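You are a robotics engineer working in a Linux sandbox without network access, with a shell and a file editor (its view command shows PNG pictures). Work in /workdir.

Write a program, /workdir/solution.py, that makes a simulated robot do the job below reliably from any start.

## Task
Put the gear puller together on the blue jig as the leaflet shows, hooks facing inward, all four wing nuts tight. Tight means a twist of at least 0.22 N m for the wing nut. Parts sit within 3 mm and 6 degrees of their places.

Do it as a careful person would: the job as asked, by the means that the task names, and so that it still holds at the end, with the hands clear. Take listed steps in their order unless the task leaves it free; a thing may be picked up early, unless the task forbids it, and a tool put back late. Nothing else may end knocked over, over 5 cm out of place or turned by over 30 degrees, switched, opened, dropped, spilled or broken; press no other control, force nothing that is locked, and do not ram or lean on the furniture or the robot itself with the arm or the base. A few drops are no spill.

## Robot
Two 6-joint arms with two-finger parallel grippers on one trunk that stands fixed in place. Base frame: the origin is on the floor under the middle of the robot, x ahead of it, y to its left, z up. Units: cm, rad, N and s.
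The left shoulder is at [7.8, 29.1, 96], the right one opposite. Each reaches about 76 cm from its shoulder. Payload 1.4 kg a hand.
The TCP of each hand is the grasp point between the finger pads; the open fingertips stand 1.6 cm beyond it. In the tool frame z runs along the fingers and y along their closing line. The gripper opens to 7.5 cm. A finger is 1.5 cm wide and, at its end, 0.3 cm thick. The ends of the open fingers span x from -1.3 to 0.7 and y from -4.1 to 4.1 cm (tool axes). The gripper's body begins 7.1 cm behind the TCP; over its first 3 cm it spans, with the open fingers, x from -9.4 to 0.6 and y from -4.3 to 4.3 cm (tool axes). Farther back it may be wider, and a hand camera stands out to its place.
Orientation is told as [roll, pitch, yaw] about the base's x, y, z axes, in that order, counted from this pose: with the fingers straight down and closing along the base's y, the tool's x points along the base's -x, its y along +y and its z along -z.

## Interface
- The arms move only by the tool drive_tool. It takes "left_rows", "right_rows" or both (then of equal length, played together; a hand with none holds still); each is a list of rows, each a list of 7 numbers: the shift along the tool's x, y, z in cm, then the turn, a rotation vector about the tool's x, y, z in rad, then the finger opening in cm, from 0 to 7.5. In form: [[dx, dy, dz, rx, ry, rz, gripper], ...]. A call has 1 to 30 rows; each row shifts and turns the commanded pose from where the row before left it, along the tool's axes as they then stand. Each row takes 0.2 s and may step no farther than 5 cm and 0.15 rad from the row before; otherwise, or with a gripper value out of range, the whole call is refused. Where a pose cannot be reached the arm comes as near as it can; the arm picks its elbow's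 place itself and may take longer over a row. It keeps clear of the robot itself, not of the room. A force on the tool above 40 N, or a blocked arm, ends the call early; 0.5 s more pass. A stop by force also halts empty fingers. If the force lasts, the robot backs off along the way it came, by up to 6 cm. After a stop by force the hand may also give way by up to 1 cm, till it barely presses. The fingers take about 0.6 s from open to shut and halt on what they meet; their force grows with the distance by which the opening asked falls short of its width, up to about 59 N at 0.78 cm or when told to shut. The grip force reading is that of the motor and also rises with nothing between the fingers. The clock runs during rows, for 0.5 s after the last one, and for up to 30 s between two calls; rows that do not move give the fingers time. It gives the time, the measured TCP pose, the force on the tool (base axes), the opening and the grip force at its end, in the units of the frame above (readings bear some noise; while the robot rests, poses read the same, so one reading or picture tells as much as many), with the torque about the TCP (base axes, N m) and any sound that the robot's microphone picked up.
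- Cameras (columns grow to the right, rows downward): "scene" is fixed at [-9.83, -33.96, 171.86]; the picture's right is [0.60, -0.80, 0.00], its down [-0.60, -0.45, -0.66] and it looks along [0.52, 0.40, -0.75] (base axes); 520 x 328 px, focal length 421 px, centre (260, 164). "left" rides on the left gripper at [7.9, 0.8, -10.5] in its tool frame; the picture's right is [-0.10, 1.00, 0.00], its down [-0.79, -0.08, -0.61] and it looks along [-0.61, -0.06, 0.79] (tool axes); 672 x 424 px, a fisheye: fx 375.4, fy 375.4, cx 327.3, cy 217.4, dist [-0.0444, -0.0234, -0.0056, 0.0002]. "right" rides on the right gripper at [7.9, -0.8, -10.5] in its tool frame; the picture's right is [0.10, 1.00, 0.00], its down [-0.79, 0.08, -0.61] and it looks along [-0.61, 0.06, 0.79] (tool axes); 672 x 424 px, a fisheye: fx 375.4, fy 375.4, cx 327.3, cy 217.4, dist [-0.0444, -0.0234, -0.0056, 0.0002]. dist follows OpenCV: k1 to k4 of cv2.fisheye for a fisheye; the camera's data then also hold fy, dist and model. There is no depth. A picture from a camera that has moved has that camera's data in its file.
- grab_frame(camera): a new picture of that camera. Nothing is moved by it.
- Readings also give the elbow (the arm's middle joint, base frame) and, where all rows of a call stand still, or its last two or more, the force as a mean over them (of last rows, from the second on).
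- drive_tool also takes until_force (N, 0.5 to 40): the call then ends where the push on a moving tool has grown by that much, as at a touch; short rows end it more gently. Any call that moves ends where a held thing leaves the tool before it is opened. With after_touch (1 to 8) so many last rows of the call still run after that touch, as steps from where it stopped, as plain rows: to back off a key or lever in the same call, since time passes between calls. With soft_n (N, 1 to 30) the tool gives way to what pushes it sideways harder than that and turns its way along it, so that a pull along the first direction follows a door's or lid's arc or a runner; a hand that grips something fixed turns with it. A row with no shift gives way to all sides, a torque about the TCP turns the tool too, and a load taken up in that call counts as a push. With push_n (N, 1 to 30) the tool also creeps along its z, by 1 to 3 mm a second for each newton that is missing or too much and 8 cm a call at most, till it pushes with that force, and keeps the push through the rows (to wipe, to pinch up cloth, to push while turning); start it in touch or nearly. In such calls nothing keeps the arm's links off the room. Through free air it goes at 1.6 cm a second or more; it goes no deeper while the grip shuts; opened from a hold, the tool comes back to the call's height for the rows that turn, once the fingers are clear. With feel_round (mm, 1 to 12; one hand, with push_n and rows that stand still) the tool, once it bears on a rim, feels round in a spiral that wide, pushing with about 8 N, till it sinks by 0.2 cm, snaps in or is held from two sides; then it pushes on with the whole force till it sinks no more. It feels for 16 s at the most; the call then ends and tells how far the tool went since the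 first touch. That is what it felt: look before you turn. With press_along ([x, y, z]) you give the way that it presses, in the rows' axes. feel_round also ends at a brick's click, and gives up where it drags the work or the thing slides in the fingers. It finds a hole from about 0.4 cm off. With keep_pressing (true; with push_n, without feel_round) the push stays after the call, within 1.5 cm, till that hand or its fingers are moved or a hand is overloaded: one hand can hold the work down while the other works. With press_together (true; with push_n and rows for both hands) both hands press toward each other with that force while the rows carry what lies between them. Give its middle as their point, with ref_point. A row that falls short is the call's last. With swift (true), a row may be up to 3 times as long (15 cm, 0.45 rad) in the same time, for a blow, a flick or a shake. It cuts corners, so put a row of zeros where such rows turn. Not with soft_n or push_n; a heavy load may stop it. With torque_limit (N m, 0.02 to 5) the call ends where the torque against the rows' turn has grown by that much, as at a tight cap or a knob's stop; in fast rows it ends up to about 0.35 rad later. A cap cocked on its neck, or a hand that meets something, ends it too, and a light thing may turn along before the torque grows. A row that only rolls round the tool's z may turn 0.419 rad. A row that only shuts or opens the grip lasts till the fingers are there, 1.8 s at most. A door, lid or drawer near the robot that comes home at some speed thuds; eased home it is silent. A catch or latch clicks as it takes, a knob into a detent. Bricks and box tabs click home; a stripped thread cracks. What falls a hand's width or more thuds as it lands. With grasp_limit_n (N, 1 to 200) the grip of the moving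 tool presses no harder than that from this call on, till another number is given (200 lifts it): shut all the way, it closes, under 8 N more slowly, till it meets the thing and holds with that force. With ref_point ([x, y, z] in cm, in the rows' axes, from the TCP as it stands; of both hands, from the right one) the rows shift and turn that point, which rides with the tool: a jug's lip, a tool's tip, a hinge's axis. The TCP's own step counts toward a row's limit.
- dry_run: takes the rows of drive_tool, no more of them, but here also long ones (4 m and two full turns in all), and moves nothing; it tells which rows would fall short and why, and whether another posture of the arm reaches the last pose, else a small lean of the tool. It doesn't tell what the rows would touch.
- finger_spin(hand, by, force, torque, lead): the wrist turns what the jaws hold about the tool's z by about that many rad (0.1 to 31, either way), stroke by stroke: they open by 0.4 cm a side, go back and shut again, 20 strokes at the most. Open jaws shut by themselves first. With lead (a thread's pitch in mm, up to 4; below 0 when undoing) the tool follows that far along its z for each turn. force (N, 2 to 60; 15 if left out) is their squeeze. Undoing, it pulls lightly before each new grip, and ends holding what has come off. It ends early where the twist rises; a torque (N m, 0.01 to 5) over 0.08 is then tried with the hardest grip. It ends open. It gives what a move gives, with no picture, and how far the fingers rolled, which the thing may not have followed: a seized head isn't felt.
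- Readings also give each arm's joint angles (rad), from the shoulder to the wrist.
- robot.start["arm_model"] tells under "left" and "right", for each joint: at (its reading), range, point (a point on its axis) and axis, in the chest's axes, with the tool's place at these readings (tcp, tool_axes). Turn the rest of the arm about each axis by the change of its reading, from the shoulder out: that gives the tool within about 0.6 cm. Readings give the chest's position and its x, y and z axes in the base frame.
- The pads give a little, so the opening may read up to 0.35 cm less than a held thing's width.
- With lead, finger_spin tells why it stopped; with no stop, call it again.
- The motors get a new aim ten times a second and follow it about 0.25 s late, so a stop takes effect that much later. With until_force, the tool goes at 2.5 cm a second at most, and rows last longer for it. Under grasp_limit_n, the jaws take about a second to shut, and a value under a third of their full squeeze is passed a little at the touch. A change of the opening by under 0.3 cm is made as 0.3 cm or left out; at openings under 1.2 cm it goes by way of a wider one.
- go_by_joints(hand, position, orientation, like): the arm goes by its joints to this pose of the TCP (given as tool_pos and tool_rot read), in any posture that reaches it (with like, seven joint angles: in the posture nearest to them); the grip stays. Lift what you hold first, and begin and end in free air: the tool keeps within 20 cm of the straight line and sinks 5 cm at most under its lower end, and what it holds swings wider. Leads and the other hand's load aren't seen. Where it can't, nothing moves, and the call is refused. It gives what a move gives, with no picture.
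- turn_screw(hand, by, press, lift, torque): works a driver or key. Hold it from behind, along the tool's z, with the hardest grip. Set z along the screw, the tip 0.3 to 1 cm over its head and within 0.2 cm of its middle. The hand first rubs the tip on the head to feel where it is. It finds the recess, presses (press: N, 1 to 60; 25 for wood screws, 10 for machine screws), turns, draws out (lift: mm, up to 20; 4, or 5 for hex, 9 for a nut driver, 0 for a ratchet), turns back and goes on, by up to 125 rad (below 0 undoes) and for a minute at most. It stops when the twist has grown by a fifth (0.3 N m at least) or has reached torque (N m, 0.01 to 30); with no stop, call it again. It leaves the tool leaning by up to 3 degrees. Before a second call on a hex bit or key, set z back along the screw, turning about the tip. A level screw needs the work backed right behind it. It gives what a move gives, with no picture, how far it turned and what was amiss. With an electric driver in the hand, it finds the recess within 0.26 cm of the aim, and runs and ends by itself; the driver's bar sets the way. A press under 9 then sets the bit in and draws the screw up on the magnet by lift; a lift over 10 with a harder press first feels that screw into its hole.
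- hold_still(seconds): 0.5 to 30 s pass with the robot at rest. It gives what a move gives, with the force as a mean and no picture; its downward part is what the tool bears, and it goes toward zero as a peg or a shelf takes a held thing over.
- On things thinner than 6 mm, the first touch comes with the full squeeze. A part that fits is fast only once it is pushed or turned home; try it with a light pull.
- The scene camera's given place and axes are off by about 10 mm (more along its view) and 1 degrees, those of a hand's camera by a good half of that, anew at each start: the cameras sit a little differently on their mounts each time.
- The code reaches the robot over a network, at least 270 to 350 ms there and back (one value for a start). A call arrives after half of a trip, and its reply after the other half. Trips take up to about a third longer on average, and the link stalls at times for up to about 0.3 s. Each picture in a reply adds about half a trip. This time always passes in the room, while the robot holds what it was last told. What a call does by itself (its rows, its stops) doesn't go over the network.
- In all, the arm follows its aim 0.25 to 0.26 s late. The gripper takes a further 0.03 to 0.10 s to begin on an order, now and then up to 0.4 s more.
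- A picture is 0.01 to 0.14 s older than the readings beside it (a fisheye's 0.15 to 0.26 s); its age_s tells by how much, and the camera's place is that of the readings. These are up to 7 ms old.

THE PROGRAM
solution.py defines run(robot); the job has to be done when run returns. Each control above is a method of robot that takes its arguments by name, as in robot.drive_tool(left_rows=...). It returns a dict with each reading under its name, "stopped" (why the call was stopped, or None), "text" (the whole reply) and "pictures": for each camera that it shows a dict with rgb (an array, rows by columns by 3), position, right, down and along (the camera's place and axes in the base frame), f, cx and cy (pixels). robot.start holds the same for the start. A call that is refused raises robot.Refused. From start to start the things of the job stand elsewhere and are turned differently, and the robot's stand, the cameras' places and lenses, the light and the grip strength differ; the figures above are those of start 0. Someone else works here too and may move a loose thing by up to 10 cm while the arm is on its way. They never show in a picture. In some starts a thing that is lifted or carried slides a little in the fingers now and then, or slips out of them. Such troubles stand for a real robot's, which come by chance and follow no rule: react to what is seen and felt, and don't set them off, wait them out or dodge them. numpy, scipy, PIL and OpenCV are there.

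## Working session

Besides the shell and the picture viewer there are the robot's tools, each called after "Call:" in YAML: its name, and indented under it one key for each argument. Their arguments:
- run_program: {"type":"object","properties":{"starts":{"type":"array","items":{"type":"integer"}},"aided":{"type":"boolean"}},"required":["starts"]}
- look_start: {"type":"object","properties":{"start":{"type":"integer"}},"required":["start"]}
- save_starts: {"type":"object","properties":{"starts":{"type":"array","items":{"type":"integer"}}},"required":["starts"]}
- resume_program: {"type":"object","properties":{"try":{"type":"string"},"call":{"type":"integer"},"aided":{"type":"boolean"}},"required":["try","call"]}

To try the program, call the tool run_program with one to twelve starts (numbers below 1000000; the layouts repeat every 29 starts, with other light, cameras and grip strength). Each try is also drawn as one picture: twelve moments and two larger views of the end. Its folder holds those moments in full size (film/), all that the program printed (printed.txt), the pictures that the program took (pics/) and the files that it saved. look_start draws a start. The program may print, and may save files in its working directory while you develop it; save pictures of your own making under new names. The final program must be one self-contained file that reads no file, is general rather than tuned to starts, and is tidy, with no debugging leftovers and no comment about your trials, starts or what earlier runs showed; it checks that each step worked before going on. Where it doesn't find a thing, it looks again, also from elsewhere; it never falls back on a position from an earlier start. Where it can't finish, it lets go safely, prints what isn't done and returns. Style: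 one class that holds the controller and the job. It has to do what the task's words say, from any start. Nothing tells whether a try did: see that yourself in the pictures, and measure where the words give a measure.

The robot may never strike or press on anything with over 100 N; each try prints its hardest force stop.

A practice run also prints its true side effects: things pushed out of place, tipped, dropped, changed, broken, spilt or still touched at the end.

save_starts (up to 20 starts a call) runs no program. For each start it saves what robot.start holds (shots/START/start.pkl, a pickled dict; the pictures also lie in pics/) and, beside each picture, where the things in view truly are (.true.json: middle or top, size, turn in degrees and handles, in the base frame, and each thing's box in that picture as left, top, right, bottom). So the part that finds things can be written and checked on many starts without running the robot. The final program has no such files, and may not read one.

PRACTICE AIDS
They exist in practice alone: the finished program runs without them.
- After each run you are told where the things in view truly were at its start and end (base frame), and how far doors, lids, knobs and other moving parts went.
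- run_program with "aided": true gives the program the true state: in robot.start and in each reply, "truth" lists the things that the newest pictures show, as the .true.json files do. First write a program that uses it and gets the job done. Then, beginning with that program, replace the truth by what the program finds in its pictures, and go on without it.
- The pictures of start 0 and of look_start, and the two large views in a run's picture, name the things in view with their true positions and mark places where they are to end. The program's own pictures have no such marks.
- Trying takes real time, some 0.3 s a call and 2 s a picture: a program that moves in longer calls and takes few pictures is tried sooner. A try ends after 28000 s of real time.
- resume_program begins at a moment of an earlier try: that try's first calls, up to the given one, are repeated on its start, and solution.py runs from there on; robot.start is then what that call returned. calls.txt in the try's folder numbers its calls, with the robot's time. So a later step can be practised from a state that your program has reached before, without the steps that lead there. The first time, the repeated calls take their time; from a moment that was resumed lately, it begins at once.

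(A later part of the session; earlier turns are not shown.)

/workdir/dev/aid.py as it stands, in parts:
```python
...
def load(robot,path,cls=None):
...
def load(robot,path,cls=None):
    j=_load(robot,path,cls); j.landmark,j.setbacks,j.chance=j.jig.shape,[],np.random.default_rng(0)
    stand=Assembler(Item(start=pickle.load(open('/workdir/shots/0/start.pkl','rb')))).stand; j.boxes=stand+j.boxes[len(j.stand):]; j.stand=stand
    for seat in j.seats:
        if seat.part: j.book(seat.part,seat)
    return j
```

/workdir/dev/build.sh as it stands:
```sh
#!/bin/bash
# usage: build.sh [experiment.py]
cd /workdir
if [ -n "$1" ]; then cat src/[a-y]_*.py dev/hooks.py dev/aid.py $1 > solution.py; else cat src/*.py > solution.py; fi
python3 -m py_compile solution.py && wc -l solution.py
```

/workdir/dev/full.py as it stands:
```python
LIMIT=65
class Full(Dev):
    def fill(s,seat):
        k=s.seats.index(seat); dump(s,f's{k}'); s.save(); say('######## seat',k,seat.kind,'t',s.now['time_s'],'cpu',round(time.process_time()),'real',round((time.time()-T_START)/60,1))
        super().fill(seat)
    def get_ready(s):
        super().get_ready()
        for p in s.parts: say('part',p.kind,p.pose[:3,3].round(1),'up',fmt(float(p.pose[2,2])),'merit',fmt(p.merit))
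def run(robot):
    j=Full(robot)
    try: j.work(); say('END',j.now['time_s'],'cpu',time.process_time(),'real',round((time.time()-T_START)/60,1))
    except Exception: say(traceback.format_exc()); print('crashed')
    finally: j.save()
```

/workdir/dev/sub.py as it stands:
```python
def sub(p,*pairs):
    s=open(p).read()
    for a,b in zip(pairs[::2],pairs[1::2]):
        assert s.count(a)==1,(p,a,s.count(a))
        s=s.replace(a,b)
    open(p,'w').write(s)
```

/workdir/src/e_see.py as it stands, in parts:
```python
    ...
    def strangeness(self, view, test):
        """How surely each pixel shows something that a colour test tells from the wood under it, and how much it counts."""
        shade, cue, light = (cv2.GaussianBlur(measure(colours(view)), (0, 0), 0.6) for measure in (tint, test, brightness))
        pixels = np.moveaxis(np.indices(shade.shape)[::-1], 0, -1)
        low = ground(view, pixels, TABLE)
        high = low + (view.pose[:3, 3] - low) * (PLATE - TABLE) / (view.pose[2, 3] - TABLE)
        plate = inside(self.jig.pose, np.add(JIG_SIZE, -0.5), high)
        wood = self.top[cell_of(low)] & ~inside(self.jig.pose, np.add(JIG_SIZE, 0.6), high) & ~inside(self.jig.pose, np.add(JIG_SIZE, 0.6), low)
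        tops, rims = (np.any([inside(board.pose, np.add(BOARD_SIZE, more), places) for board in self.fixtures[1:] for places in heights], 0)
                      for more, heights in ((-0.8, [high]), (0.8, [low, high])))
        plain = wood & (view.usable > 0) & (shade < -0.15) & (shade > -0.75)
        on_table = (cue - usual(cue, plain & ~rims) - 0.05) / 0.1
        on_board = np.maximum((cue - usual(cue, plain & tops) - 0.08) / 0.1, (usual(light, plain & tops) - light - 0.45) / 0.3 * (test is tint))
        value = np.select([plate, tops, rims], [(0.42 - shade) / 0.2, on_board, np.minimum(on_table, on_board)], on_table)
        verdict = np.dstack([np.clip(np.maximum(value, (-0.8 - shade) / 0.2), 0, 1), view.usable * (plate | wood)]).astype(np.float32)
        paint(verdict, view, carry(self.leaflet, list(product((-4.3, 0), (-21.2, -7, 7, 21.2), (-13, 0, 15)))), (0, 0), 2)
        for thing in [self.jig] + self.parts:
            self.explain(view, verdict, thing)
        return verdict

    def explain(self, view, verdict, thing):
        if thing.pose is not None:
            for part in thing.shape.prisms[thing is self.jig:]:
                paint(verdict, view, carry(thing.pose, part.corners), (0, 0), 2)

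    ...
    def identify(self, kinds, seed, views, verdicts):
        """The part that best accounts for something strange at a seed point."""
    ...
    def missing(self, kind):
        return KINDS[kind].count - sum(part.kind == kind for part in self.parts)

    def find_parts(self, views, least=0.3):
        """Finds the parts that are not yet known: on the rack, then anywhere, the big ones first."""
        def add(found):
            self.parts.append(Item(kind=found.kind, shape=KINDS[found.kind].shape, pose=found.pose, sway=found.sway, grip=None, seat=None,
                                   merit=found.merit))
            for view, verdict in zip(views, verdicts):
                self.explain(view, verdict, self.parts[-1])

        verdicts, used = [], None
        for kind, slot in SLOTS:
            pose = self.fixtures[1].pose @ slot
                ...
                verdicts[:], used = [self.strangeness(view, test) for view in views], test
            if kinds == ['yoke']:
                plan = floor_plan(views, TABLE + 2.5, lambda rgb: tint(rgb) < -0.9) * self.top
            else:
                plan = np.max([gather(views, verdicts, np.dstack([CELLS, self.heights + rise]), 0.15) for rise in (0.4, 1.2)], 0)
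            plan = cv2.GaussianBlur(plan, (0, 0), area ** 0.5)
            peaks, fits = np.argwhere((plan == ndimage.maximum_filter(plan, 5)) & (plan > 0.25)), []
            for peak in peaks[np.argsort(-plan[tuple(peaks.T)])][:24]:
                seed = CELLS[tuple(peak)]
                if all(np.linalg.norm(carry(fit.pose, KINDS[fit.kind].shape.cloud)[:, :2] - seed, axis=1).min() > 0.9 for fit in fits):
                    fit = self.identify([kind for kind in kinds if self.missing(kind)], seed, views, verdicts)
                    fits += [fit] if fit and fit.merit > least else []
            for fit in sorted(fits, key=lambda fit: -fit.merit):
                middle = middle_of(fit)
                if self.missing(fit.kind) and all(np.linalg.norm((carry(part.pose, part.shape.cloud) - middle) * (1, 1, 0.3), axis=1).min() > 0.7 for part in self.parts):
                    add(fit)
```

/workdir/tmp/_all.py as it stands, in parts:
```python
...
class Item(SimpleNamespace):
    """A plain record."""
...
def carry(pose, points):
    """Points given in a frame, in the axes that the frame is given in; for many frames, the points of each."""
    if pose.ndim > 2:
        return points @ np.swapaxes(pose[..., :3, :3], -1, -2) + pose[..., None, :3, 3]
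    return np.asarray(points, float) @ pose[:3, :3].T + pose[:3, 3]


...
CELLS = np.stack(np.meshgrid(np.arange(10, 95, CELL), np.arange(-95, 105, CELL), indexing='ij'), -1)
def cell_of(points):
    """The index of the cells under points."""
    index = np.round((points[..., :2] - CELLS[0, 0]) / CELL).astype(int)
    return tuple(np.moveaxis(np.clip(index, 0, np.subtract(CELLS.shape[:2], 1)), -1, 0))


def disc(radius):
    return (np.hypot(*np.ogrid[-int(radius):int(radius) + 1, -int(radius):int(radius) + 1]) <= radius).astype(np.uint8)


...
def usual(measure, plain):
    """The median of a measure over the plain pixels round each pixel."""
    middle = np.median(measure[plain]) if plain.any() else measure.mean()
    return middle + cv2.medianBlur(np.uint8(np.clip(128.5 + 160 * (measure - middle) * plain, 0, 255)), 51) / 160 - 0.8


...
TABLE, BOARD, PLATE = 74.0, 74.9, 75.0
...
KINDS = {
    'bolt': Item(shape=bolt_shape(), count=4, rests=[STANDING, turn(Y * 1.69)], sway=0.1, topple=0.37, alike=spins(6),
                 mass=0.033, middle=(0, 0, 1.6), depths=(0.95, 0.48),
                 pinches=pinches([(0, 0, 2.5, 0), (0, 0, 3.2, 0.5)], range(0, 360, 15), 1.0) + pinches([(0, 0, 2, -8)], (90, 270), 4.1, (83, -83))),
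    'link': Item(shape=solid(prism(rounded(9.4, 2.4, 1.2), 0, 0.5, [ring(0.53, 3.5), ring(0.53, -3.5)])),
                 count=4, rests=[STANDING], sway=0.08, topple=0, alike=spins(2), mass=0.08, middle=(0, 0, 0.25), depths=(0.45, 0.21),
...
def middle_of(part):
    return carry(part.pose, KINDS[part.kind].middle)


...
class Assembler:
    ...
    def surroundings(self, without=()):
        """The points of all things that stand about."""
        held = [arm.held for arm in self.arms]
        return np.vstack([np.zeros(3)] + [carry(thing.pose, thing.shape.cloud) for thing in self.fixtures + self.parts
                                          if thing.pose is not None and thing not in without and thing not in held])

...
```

View /workdir/tmp/a.png

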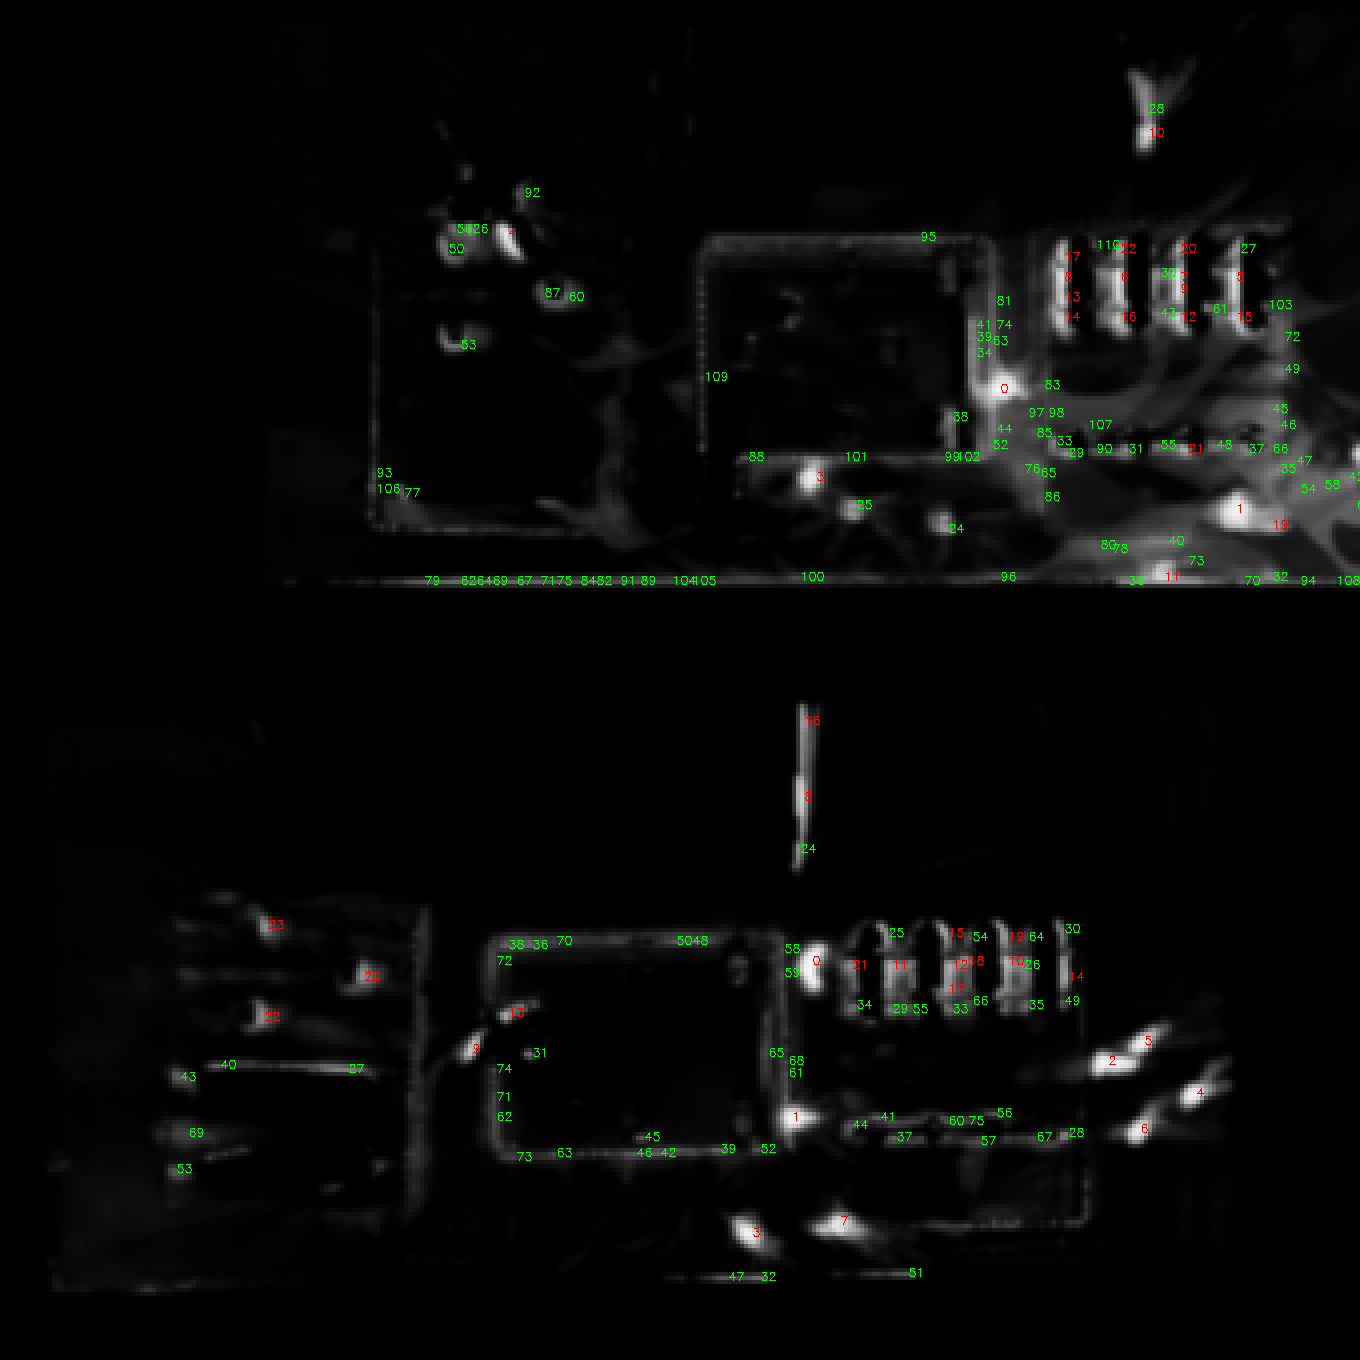

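```bash
cd /workdir; cat > tmp/e1.py <<'E'
exec(open('/workdir/dev/sub.py').read())
sub('src/e_see.py',
"""        on_board = np.maximum((cue - usual(cue, plain & tops) - 0.08) / 0.1, (usual(light, plain & tops) - light - 0.45) / 0.3 * (test is tint))
""",
"""        cloud, shaded = self.surroundings(), np.full(self.top.shape, test is not tint, np.uint8)
        shaded[cell_of(cloud[cloud[:, 2] > PLATE + 0.2])] = 1
        dark = (usual(light, plain & tops) - light - 0.45) / 0.3 * (cv2.dilate(shaded, disc(5))[cell_of(high)] == 0)
        on_board = np.maximum((cue - usual(cue, plain & tops) - 0.08) / 0.1, dark)
""",
"""        def add(found):
            self.parts.append(Item(kind=found.kind, shape=KINDS[found.kind].shape, pose=found.pose, sway=found.sway, grip=None, seat=None,
                                   merit=found.merit))
            for view, verdict in zip(views, verdicts):
                self.explain(view, verdict, self.parts[-1])
""",
"""        def add(found):
            apart = (np.linalg.norm((carry(part.pose, part.shape.cloud) - middle_of(found)) * (1, 1, 0.3), axis=1).min() for part in self.parts)
            if self.missing(found.kind) and min(apart, default=1) > 0.7:
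                self.parts.append(Item(kind=found.kind, shape=KINDS[found.kind].shape, pose=found.pose, sway=found.sway, grip=None, seat=None,
                                       merit=found.merit))
                for view, verdict in zip(views, verdicts):
                    self.explain(view, verdict, self.parts[-1])
""",
"""[:24]:
                seed = CELLS[tuple(peak)]
                if all(np.linalg.norm(carry(fit.pose, KINDS[fit.kind].shape.cloud)[:, :2] - seed, axis=1).min() > 0.9 for fit in fits):
                    fit = self.identify([kind for kind in kinds if self.missing(kind)], seed, views, verdicts)
                    fits += [fit] if fit and fit.merit > least else []
            for fit in sorted(fits, key=lambda fit: -fit.merit):
                middle = middle_of(fit)
                if self.missing(fit.kind) and all(np.linalg.norm((carry(part.pose, part.shape.cloud) - middle) * (1, 1, 0.3), axis=1).min() > 0.7 for part in self.parts):
                    add(fit)
""",
"""[:48]:
                seed, sought = CELLS[tuple(peak)], [kind for kind in kinds if self.missing(kind)]
                if sought and all(np.linalg.norm(carry(fit.pose, KINDS[fit.kind].shape.cloud)[:, :2] - seed, axis=1).min() > 0.9 for fit in fits):
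                    fit = self.identify(sought, seed, views, verdicts)
                    fits += [fit] if fit and fit.merit > least else []
                    if fit and fit.merit > 0.62:
                        add(fit)
            for fit in sorted(fits, key=lambda fit: -fit.merit):
                add(fit)
""")
E
python3 tmp/e1.py; dev/build.sh; cp tmp/det_bak/det13.pkl tmp/det_bak/det15.pkl tmp/; (python3 dev/det.py 13 > tmp/o13.txt &); python3 dev/det.py 15 | cut -c1-200; sleep 5; cut -c1-200 tmp/o13.txt; python3 - <<'E'
import pickle
for k,p,w in pickle.load(open('/workdir/tmp/det_bak/det13.pkl','rb'))['parts']:
    if k=='nut': print(p[:3,3],p[2,2])
E
```

```text
2101 solution.py
15: t 4+51 n38 boards [[0.56, 0.62], [0.35, 0.73]] missing {}
   bolt:0.62,0.60,0.58,0.45 link:0.72,0.64,0.62,0.59 washer:0.73,0.68,0.69,0.66 nut:0.69,0.73,0.57,0.54 jaw:0.77,0.86 yoke:0.73
identify [58.8 15.4] ['yoke* t1 m0.72 r3.32', 'yoke* t1 m0.73 r3.33']
identify [36.4 -8.2] ['jaw* t6 m0.77 r2.56', 'jaw* t6 m0.77 r2.56']
identify [29.2 20.2] ['jaw t179 m0.86 r4.17', 'jaw t179 m0.84 r3.96']
identify [ 38.8 -35. ] ['bolt* t29 m0.49 r0.42', 'bolt* t28 m0.51 r0.46', 'nut* t34 m0.52 r0.54', 'nut* t28 m0.54 r0.55']
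identify [ 26.8 -58.6] ['bolt t96 m0.36 r0.33', 'bolt t96 m0.43 r0.39', 'nut t0 m0.68 r1.16', 'nut t0 m0.69 r1.16']
identify [ 32.8 -72.6] ['bolt t0 m0.42 r0.40', 'bolt t0 m0.43 r0.41', 'nut t0 m0.43 r0.43', 'nut t0 m0.73 r0.91']
identify [ 30.  -16.6] ['bolt t96 m0.34 r0.29', 'bolt t96 m0.34 r0.26', 'nut t0 m0.57 r0.74', 'nut t0 m0.57 r0.74']
identify [54.4 14.2] ['bolt t96 m0.34 r0.27', 'bolt t96 m0.35 r0.33', 'nut t0 m0.28 r0.29', 'nut t0 m0.32 r0.27']
identify [ 64.4 -49.8] ['bolt t0 m0.58 r0.73', 'bolt t0 m0.46 r0.47', 'nut t0 m0.37 r0.30', 'nut t0 m0.42 r0.37']
identify [ 20.  -51.4] ['bolt t0 m0.62 r0.67', 'bolt t0 m0.62 r0.66', 'nut t0 m0.32 r0.24', 'nut t0 m0.38 r0.31']
identify [ 21.6 -78.6] []
identify [ 25.2 -62.2] ['bolt* t124 m0.21 r0.11', 'bolt* t125 m0.23 r0.12', 'nut t122 m0.18 r0.12', 'nut t122 m0.20 r0.12']
identify [ 20.8 -76.6] []
identify [ 24.8 -29.8] ['bolt t0 m0.60 r0.61', 'bolt t0 m0.60 r0.61', 'nut t122 m0.21 r0.08', 'nut t122 m0.20 r0.08']
identify [ 27.2 -20.6] ['bolt t0 m0.44 r0.40', 'bolt t0 m0.45 r0.42', 'nut t0 m0.22 r0.09', 'nut t0 m0.22 r0.09']
identify [ 66.8 -49.8] ['bolt t0 m0.58 r0.73', 'bolt t0 m0.46 r0.47', 'nut t0 m0.39 r0.33', 'nut t0 m0.42 r0.36']
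identify [ 20.  -62.2] []
identify [ 42.4 -32.6] ['bolt t96 m0.35 r0.29', 'bolt t96 m0.45 r0.44', 'nut t122 m0.40 r0.39', 'nut t122 m0.42 r0.41']
identify [ 30.8 -63. ] []
identify [ 19.6 -47.8] []
identify [ 36.  -30.2] ['nut* t148 m0.17 r0.06', 'nut* t147 m0.17 r0.07']
identify [ 44.  -32.6] []
identify [ 23.6 -51.8] []
identify [ 45.2 -32.6] []
identify [ 30.  -69.8] []
identify [ 34.8 -34.6] ['bolt* t85 m0.29 r0.17', 'bolt* t84 m0.29 r0.18', 'nut t122 m0.24 r0.15', 'nut t122 m0.32 r0.26']
identify [ 36.8 -62.2] []
identify [ 35.2 -63. ] []
identify [ 31.6 -64.6] []
identify [ 40.8 -63.4] []
identify [ 28.  -77.8] []
identify [ 33.2 -34.2] []
identify [ 28.8 -65. ] []
identify [ 19.6 -73. ] ['bolt t96 m0.19 r0.11', 'bolt t96 m0.18 r0.08']
identify [ 29.2 -67.4] []
identify [ 28.  -76.2] []
identify [19.6 19. ] []
identify [ 43.6 -34.2] ['nut t0 m0.19 r0.08', 'nut t0 m0.36 r0.33']
identify [ 47.2 -55.8] ['nut* t131 m0.24 r0.12', 'nut* t131 m0.27 r0.12']
identify [19.6 17.4] []
identify [ 30.4 -39. ] []
identify [19.6 13.4] []
identify [ 27.2 -70.6] []
identify [19.6 15.8] []
identify [ 19.6 -59.4] []
identify [19.6 11. ] []
identify [ 44.  -63.4] []
identify [ 21.6 -53.8] []
identify [ 45.2 -34.6] []
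identify [19.6  9.4] []
identify [ 30.8 -37.4] []
13: t 3+53 n36 boards [[0.57, 0.59], [0.25, 0.47]] missing {'nut': 1}
   bolt:0.68,0.63,0.57,0.56 link:0.64,0.77,0.79,0.78 washer:0.67,0.74,0.72,0.69 nut:0.66,0.59,0.53 jaw:0.61,0.55 yoke:0.60
identify [42.4 14.2] ['yoke* t0 m0.60 r2.37', 'yoke* t0 m0.60 r2.38']
identify [37.6 40.2] ['jaw t0 m0.54 r2.19', 'jaw t0 m0.55 r2.23']
identify [29.2 29.4] ['jaw t179 m0.58 r2.37', 'jaw t179 m0.61 r2.56']
identify [ 49.2 -16.2] []
identify [ 39.6 -46.6] []
identify [ 34.  -14.6] []
identify [ 23.2 -19.4] []
identify [ 22.4 -10.2] []
identify [ 36.4 -54.6] []
identify [ 32.8 -49.4] []
identify [ 66.4 -15.4] []
identify [ 49.6 -16.2] ['bolt t96 m0.37 r0.33', 'bolt t96 m0.39 r0.37', 'nut t122 m0.58 r0.89', 'nut t122 m0.57 r0.86']
identify [ 34.  -14.2] ['bolt t96 m0.42 r0.40', 'bolt t96 m0.44 r0.44', 'nut t122 m0.52 r0.58', 'nut t122 m0.53 r0.60']
identify [ 39.6 -45.8] ['bolt t96 m0.68 r1.07', 'bolt t96 m0.68 r1.09', 'nut t0 m0.38 r0.39', 'nut t0 m0.40 r0.43']
identify [ 22.4 -10.2] ['bolt t0 m0.33 r0.27', 'bolt t0 m0.35 r0.29', 'nut t0 m0.66 r0.79', 'nut t0 m0.66 r0.79']
identify [ 36.4 -54.6] ['bolt t0 m0.62 r0.92', 'bolt t0 m0.63 r0.94', 'nut t0 m0.36 r0.32', 'nut t0 m0.43 r0.42']
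identify [ 41.6 -49.4] ['bolt t0 m0.56 r0.77', 'bolt t0 m0.57 r0.78', 'nut t0 m0.46 r0.44', 'nut t0 m0.46 r0.44']
identify [ 32.8 -49. ] ['bolt t0 m0.55 r0.76', 'bolt t0 m0.56 r0.80', 'nut t0 m0.39 r0.35', 'nut t0 m0.36 r0.31']
identify [ 23.6 -19. ] ['bolt t96 m0.39 r0.35', 'bolt t96 m0.40 r0.36', 'nut t122 m0.39 r0.35', 'nut t122 m0.38 r0.34']
identify [ 66.  -15.4] ['bolt t96 m0.21 r0.14', 'bolt t96 m0.13 r0.05']
identify [40.8 17.8] ['nut t0 m0.23 r0.18', 'nut t0 m0.35 r0.40']
identify [44.4 14.2] []
identify [ 73.6 -15.4] ['bolt t96 m0.19 r0.08', 'bolt t96 m0.19 r0.08', 'nut t122 m0.17 r0.05', 'nut t122 m0.15 r0.06']
identify [ 60.8 -15. ] ['bolt t0 m0.31 r0.28', 'bolt t0 m0.28 r0.26', 'nut t0 m0.18 r0.09', 'nut t0 m0.20 r0.08']
identify [38.8 30.2] []
identify [40.4 11.8] []
identify [ 18. -11.] []
identify [51.2 11.8] []
identify [51.2 14.2] []
identify [30.8 -7. ] []
identify [39.2 43. ] []
identify [30.4 -1. ] []
identify [38. 47.] []
identify [32.   0.6] []
identify [48.4 28.6] []
identify [30.4  1.4] []
identify [18.  -7.8] []
identify [51.6 -4.2] []
identify [51.6 -2.6] []
identify [ 18.4 -25.8] []
identify [ 30.8 -11. ] ['bolt t96 m0.29 r0.22', 'bolt t96 m0.30 r0.22', 'nut t122 m0.32 r0.27', 'nut t122 m0.33 r0.27']
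identify [28.8 47.4] []
identify [44.4 39. ] []
identify [ 50.8 -13.4] ['bolt t96 m0.36 r0.38', 'bolt t96 m0.39 r0.43', 'nut t122 m0.54 r0.79', 'nut t122 m0.58 r0.89']
identify [ 48.4 -13.4] ['bolt t96 m0.36 r0.33', 'bolt t96 m0.39 r0.37', 'nut t122 m0.53 r0.76', 'nut t122 m0.59 r0.90']
identify [ 38.4 -13.8] ['nut t122 m0.21 r0.07', 'nut t122 m0.28 r0.13']
identify [34.  15.4] []
identify [30.4  9.4] []
identify [ 40.4 -11.8] []
identify [ 39.6 -13.8] []
identify [32.4 46.2] []
identify [51.6  9.4] []
identify [36.  15.4] []
identify [49.6 15.4] []
identify [53.2 38.6] []
identify [ 49.2 -30.2] []
identify [30.  13.4] []
identify [38.8 15.4] ['bolt* t69 m0.20 r0.11', 'bolt* t68 m0.21 r0.07', 'nut* t89 m0.29 r0.27', 'nut* t89 m0.33 r0.36']
[ 23.44292086 -19.71649728  74.67224937] 0.7115986291756393
[22.34381007 -9.95421773 73.90044597] 0.9999999439164714
[ 49.34790569 -15.59835212  75.30366906] -0.530495596696013
[ 33.87481377 -14.89383595  75.21808029] -0.5305748496333078
```

```bash
cd /workdir; cp tmp/det_bak/det13.pkl tmp/; sed -i 's/^LIMIT=65/LIMIT=85/' dev/full.py; dev/build.sh dev/full.py; (timeout 550 python3 dev/fake.py 8 > tmp/f8.txt 2>&1 &); timeout 550 python3 dev/fake.py 0 2>&1 | tail -5; sleep 20; tail -5 tmp/f8.txt
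```

```text
2185 solution.py
   122 !! trouble a bolt would not go into its place
   205 !! trouble a bolt would not go into its place
   450 !! trouble a bolt would not go into its place
0 ok calls 1063 rows 6271 cpu 46
```

```bash
cd /workdir; sleep 30; cat tmp/f8.txt | tail; cat dev/fake.py
```

```text
"""ideal-kinematics stand-in robot; vision is stubbed: catches python errors in the motion code"""
exec(open('/workdir/dev/data.py').read())
import traceback
class Refused(Exception): pass
class Fake:
    Refused=Refused
    def __init__(s,j):
        s.j=j; s.start=j.now; s.state={k:v for k,v in j.now.items() if k not in('pictures','arm_model')}; s.n=0; s.cmd={}; s.rng=np.random.default_rng(1); s.q={}; s.rows=0; s.turned=0
        for a in j.arms: s.q[a.name]=j.joints(a); s.cmd[a.name]=forward(a,s.q[a.name],False)[0]
    def arm(s,n): return s.j.arms[n=='right']
    def follow(s,a):
        e=a.error; a.error=np.zeros(18); aim=postures(a,s.cmd[a.name],-0.1); a.error=e
        if np.isnan(aim[0]): print('   fake: out of reach',s.n); return
        aim=aim-a.sag; q=s.q[a.name]; s.q[a.name]=np.clip(q,aim-FRICTION,aim+FRICTION)
    def reply(s,a):
        q=s.q[a.name]; T=forward(a,q,False)[0]; s.n+=1
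        s.state=dict(s.state); s.state.update({a.name+'_joint angles':np.insert(q,2,0).round(3),a.name+'_tool_pos':T[:3,3].round(2),'stopped':None,'text':''})
        s.state['time_s']+=1; return s.state
    def go_by_joints(s,hand,position,orientation,like):
        a=s.arm(hand); s.cmd[hand]=tool_frame(position,orientation); s.follow(a); return s.reply(a)
    def drive_tool(s,left_rows=None,right_rows=None,**k):
        h='left' if left_rows else 'right'; a=s.arm(h); rows=left_rows or right_rows; assert 1<=len(rows)<=30
        for r in rows:
            assert np.linalg.norm(r[:3])<=5 and np.linalg.norm(r[3:6])<=0.15 and 0<=r[6]<=7.5,r
            s.cmd[h]=s.cmd[h]@nudge(np.array(r[:6])); s.follow(a); s.state['time_s']+=0.2; s.rows+=1
        s.state[h+'_opening']=r[6] if r[6]>0 else s.width
        if 'torque_limit' in k: s.turned+=1
        s.state[h+'_moment']=[0,0,0.08 if s.turned<3 else 0.6]
        return s.reply(a)
def sim(n):
    j=job(n); r=j.robot=Fake(j); log=[]; j.note=lambda *a:(log.append(a), print('  ',r.n,*a) if str(a[0]).startswith('!!') else 0)
    j.look=lambda arm:None; j.relocate=lambda *a:None; j.held_fit=lambda *a:None; j.register=lambda v:np.eye(4); j.seated=lambda *a:True
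    j.inspect=lambda *a:[None]; j.wobble=lambda arm:0.1
    def seek(part,places):
        if KINDS[part.kind].topple and part.pose[2,2]>.5: part.pose=level(*part.pose[:2,3],j.heights[cell_of(part.pose[:3,3])],heading(part.pose))
    j.seek=seek
    def find_nut(nut):
        H=j.jig.pose@nut.seat.pose; nut.pose=level(*H[:3,3]+Z*0.3*max(3-r.turned,0),heading(nut.pose)); return 0.3*max(3-r.turned,0)
    j.find_nut=find_nut
    shut=j.shut
    def shut2(arm,part,width,force): r.width=width; return shut(arm,part,width,force)
    j.shut=shut2
    ent=j.entered; j.entered=lambda *a: r.rng.random()<0.3
    t=time.time()
    for seat in j.seats:
        r.turned=0; n0=r.n
        try: j.fill(seat)
        except Exception: traceback.print_exc(); return
    print(n,'ok calls',r.n,'rows',r.rows,'cpu',round(time.time()-t))
for n in sys.argv[1:]: sim(int(n))
```

```bash
cd /workdir; sleep 45; cat tmp/f8.txt | tail; pgrep -af fake.py
```

```text
   997 !! trouble the fingers did not get round a nut
   1004 !! trouble the fingers did not get round a nut
   1011 !! trouble the fingers did not get round a nut
   1018 !! trouble the fingers did not get round a nut
   1028 !! trouble the fingers did not get round a nut
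   1035 !! trouble the fingers did not get round a nut
   1162 !! trouble the fingers did not get round a nut
   1172 !! trouble the fingers did not get round a nut
   1179 !! trouble the fingers did not get round a nut
8 ok calls 1258 rows 7207 cpu 102
```

```bash
cd /workdir; cat tmp/f8.txt | head -40; sed -e "s/(log.append(a), print('  ',r.n,\*a) if str(a\[0\]).startswith('!!') else 0)/(log.append(a), print('  ',r.n,*map(fmt,a),j.stance(j.active).round(2)) if str(a[0]).startswith(('!!','stroke','swung','twisted')) else 0)/" -e 's/for seat in j.seats:/for seat in j.seats:/' dev/fake.py > tmp/fake2.py; python3 tmp/fake2.py 8 > tmp/f8b.txt 2>&1; head -60 tmp/f8b.txt
```

```text
   135 !! trouble a bolt would not go into its place
   224 !! trouble a bolt would not go into its place
   498 !! trouble a bolt would not go into its place
   926 !! trouble the fingers did not get round a nut
   983 !! trouble the fingers did not get round a nut
   990 !! trouble the fingers did not get round a nut
   997 !! trouble the fingers did not get round a nut
   1004 !! trouble the fingers did not get round a nut
   1011 !! trouble the fingers did not get round a nut
   1018 !! trouble the fingers did not get round a nut
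   1028 !! trouble the fingers did not get round a nut
   1035 !! trouble the fingers did not get round a nut
   1162 !! trouble the fingers did not get round a nut
   1172 !! trouble the fingers did not get round a nut
   1179 !! trouble the fingers did not get round a nut
8 ok calls 1258 rows 7207 cpu 102
Traceback (most recent call last):
  File "/workdir/tmp/_all.py", line 2055, in advance
    return self.mount(move)
           ~~~~~~~~~~^^^^^^
  File "/workdir/tmp/_all.py", line 1840, in mount
    self.insert(move)
    ~~~~~~~~~~~^^^^^^
  File "/workdir/tmp/_all.py", line 1789, in insert
    raise Failed(f'a {move.part.kind} would not go into its place')
Failed: a bolt would not go into its place

During handling of the above exception, another exception occurred:

Traceback (most recent call last):
  File "/workdir/tmp/fake2.py", line 47, in sim
    try: j.fill(seat)
         ~~~~~~^^^^^^
  File "/workdir/tmp/_all.py", line 2069, in fill
    self.advance(seat)
    ~~~~~~~~~~~~^^^^^^
  File "/workdir/tmp/_all.py", line 2059, in advance
    self.note('!! trouble', trouble)
    ~~~~~~~~~^^^^^^^^^^^^^^^^^^^^^^^
  File "/workdir/tmp/fake2.py", line 31, in <lambda>
    j=job(n); r=j.robot=Fake(j); log=[]; j.note=lambda *a:(log.append(a), print('  ',r.n,*map(fmt,a),j.stance(j.active).round(2)) if str(a[0]).startswith(('!!','stroke','swung','twisted')) else 0)
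                                                                                              ^^^
NameError: name 'fmt' is not defined
```

```bash
cd /workdir; sed -i 's/\*map(fmt,a)/*[np.round(x,2) if isinstance(x,(float,np.ndarray)) else x for x in a]/' tmp/fake2.py; python3 tmp/fake2.py 8 > tmp/f8b.txt 2>&1; head -70 tmp/f8b.txt
```

```text
   135 !! trouble a bolt would not go into its place [0.23 0.8  1.42 0.6  1.65 0.13]
   224 !! trouble a bolt would not go into its place [ 0.16  1.08  0.91  0.79  1.47 -0.44]
   498 !! trouble a bolt would not go into its place [ 0.75  0.83  1.42  0.36  1.37 -0.23]
   926 !! trouble the fingers did not get round a nut [ 0.72  0.81  1.75 -0.07  1.08 -0.63]
   946 twisted [-2.35  0.41 -3.23 -0.01  0.12 -1.23] [ 0.18  1.19  0.85  0.67  1.15 -0.76]
   949 stroke 0 left 6 4.28 2.5 45.0 [ 0.18  1.15  0.81  0.76  1.14 -0.76]
   954 swung 0.76 [ 0.13  0.    0.07 -0.02 -0.02 -0.01] [0.4  1.15 0.8  0.67 2.23 0.76]
   956 twisted True [0, 0, 0.08] [-0.89  0.3  -1.48 -0.02  0.04 -1.56] [ 0.14  1.04  1.08  0.43  1.04 -0.72]
   958 stroke 1 left 6 1.88 0.8 45.0 [ 0.14  0.99  1.04  0.52  1.04 -0.72]
   962 swung 0.58 [ 0.03 -0.05  0.05 -0.01 -0.02  0.  ] [0.4  1.17 0.81 0.64 2.24 0.75]
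   964 twisted True [0, 0, 0.08] [-0.87  0.29 -1.44 -0.02  0.04 -1.56] [ 0.15  1.04  1.11  0.38  1.04 -0.72]
   966 stroke 2 left 6 4.28 2.5 45.0 [ 0.15  1.    1.07  0.47  1.03 -0.72]
   969 swung 0.98 [ 0.04  0.11  0.2  -0.01 -0.01 -0.01] [0.39 1.17 0.79 0.67 2.23 0.77]
   971 twisted True [0, 0, 0.6] [-0.86  0.29 -1.39 -0.02  0.04 -1.57] [ 0.15  1.06  1.06  0.43  1.05 -0.7 ]
   983 !! trouble the fingers did not get round a nut [ 0.76  0.85  1.56  0.22  1.2  -0.67]
   990 !! trouble the fingers did not get round a nut [ 0.75  0.97  1.28  0.59  1.12 -1.05]
   997 !! trouble the fingers did not get round a nut [ 0.8   0.81  1.67  0.06  1.4  -0.32]
   1004 !! trouble the fingers did not get round a nut [ 0.78  0.89  1.45  0.36  1.25 -0.67]
   1011 !! trouble the fingers did not get round a nut [ 0.75  0.97  1.28  0.59  1.12 -1.05]
   1018 !! trouble the fingers did not get round a nut [ 0.81  0.85  1.54  0.23  1.43 -0.32]
   1028 !! trouble the fingers did not get round a nut [ 1.07  1.26  0.91  0.18  1.45 -0.17]
   1035 !! trouble the fingers did not get round a nut [ 0.78  0.89  1.45  0.36  1.25 -0.67]
   1054 twisted [-1.44  0.33 -2.32 -0.02  0.1  -2.46] [ 0.    1.2   0.83  0.97  0.79 -1.43]
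   1057 stroke 0 left 6 4.28 2.5 50.0 [ 0.    1.16  0.78  1.06  0.79 -1.43]
   1061 swung 0.35 [-0.04  0.06  0.   -0.   -0.   -0.  ] [ 0.25  0.72  1.71 -0.14  1.89  0.19]
   1063 twisted True [0, 0, 0.08] [-0.55  0.26 -1.12 -0.01  0.03 -1.44] [-0.01  1.08  0.99  0.78  0.77 -1.23]
   1065 stroke 1 left 4 1.88 1.3 35.0 [-0.01  1.04  0.93  0.87  0.77 -1.24]
   1070 swung 1.38 [ 0.04  0.26  0.11 -0.02 -0.   -0.  ] [0.19 0.84 1.38 0.29 1.67 0.03]
   1072 twisted True [0, 0, 0.08] [-0.65  0.2  -1.03 -0.01  0.03 -1.04] [ 0.08  1.03  1.03  0.74  1.08 -1.02]
   1074 stroke 2 left 8 4.28 2.5 50.0 [ 0.08  1.    0.97  0.83  1.08 -1.02]
   1078 swung 0.29 [ 0.01  0.02  0.02 -0.01 -0.01 -0.  ] [0.36 0.96 1.22 0.51 2.37 0.91]
   1080 twisted True [0, 0, 0.6] [-0.59  0.26 -1.13 -0.02  0.03 -2.09] [-0.02  1.05  1.06  0.72  0.76 -1.24]
   1120 twisted [-1.46  0.2  -2.24 -0.05  0.01 -3.14] [ 0.23  0.95  1.24  0.94  1.42 -1.42]
   1123 stroke 0 left 12 1.88 0.8 10.0 [ 0.23  0.9   1.2   1.03  1.42 -1.42]
   1131 swung 1.2 [ 0.24  0.06  0.07 -0.    0.01  0.  ] [0.18 0.92 1.13 1.1  1.74 1.66]
   1133 twisted True [0, 0, 0.08] [-0.35  0.31 -0.84 -0.03  0.   -3.14] [ 0.23  0.93  1.14  1.03  1.43 -1.42]
   1135 stroke 1 left 12 1.88 0.8 10.0 [ 0.23  0.9   1.08  1.12  1.42 -1.42]
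   1137 swung 0.34 [-0.07 -0.03  0.04 -0.    0.   -0.  ] [0.18 0.92 1.13 1.1  1.75 1.67]
   1139 twisted True [0, 0, 0.08] [ 0.05  0.28 -0.14 -0.   -0.   -3.13] [ 0.22  0.93  1.14  1.02  1.41 -1.42]
   1141 stroke 2 left 12 1.88 0.8 10.0 [ 0.22  0.89  1.08  1.12  1.41 -1.42]
   1143 swung 0.39 [-0.07 -0.02  0.04 -0.    0.   -0.  ] [0.18 0.93 1.14 1.09 1.75 1.68]
   1145 twisted True [0, 0, 0.6] [ 0.04  0.28 -0.14 -0.   -0.   -3.13] [ 0.22  0.93  1.15  1.01  1.41 -1.41]
   1162 !! trouble the fingers did not get round a nut [ 1.07  1.26  0.91  0.18  1.45 -0.17]
   1172 !! trouble the fingers did not get round a nut [ 1.07  1.26  0.91  0.19  1.45 -0.17]
   1179 !! trouble the fingers did not get round a nut [ 1.02  1.36  0.69  0.38  1.18 -0.48]
   1221 twisted [-1.22  0.77 -1.8  -0.06 -0.01 -3.13] [ 0.39  0.87  1.38  0.9   1.48 -1.51]
   1224 stroke 0 left 12 1.88 0.8 5.0 [ 0.39  0.82  1.34  0.99  1.47 -1.51]
   1229 swung 0.27 [-0.04 -0.04  0.05  0.   -0.    0.  ] [0.29 0.82 1.31 0.99 1.67 1.52]
   1231 twisted True [0, 0, 0.08] [-0.61  0.38 -1.55 -0.05  0.02 -3.14] [ 0.4   0.87  1.3   0.98  1.49 -1.51]
   1233 stroke 1 left 12 1.88 0.8 5.0 [ 0.4   0.83  1.24  1.08  1.48 -1.51]
   1238 swung 1.08 [ 0.21  0.   -0.01  0.    0.01  0.01] [0.29 0.83 1.32 0.98 1.66 1.52]
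   1240 twisted True [0, 0, 0.08] [-0.82  0.39 -1.54 -0.06  0.02 -3.14] [ 0.41  0.88  1.3   0.98  1.5  -1.49]
   1242 stroke 2 left 12 1.88 0.8 5.0 [ 0.41  0.83  1.25  1.07  1.5  -1.49]
   1247 swung 1.13 [ 0.23  0.01 -0.01  0.    0.01  0.01] [0.29 0.83 1.33 0.97 1.66 1.52]
   1249 twisted True [0, 0, 0.6] [-0.8   0.39 -1.54 -0.06  0.02 -3.14] [ 0.41  0.88  1.3   0.97  1.5  -1.49]
8 ok calls 1258 rows 7207 cpu 101
```

```bash
cd /workdir; cp -r src src_ctx9a; dev/build.sh dev/full.py; free -m | head -2
```

```text
2185 solution.py
               total        used        free      shared  buff/cache   available
Mem:            3984         369        3356          13         515        3615
```

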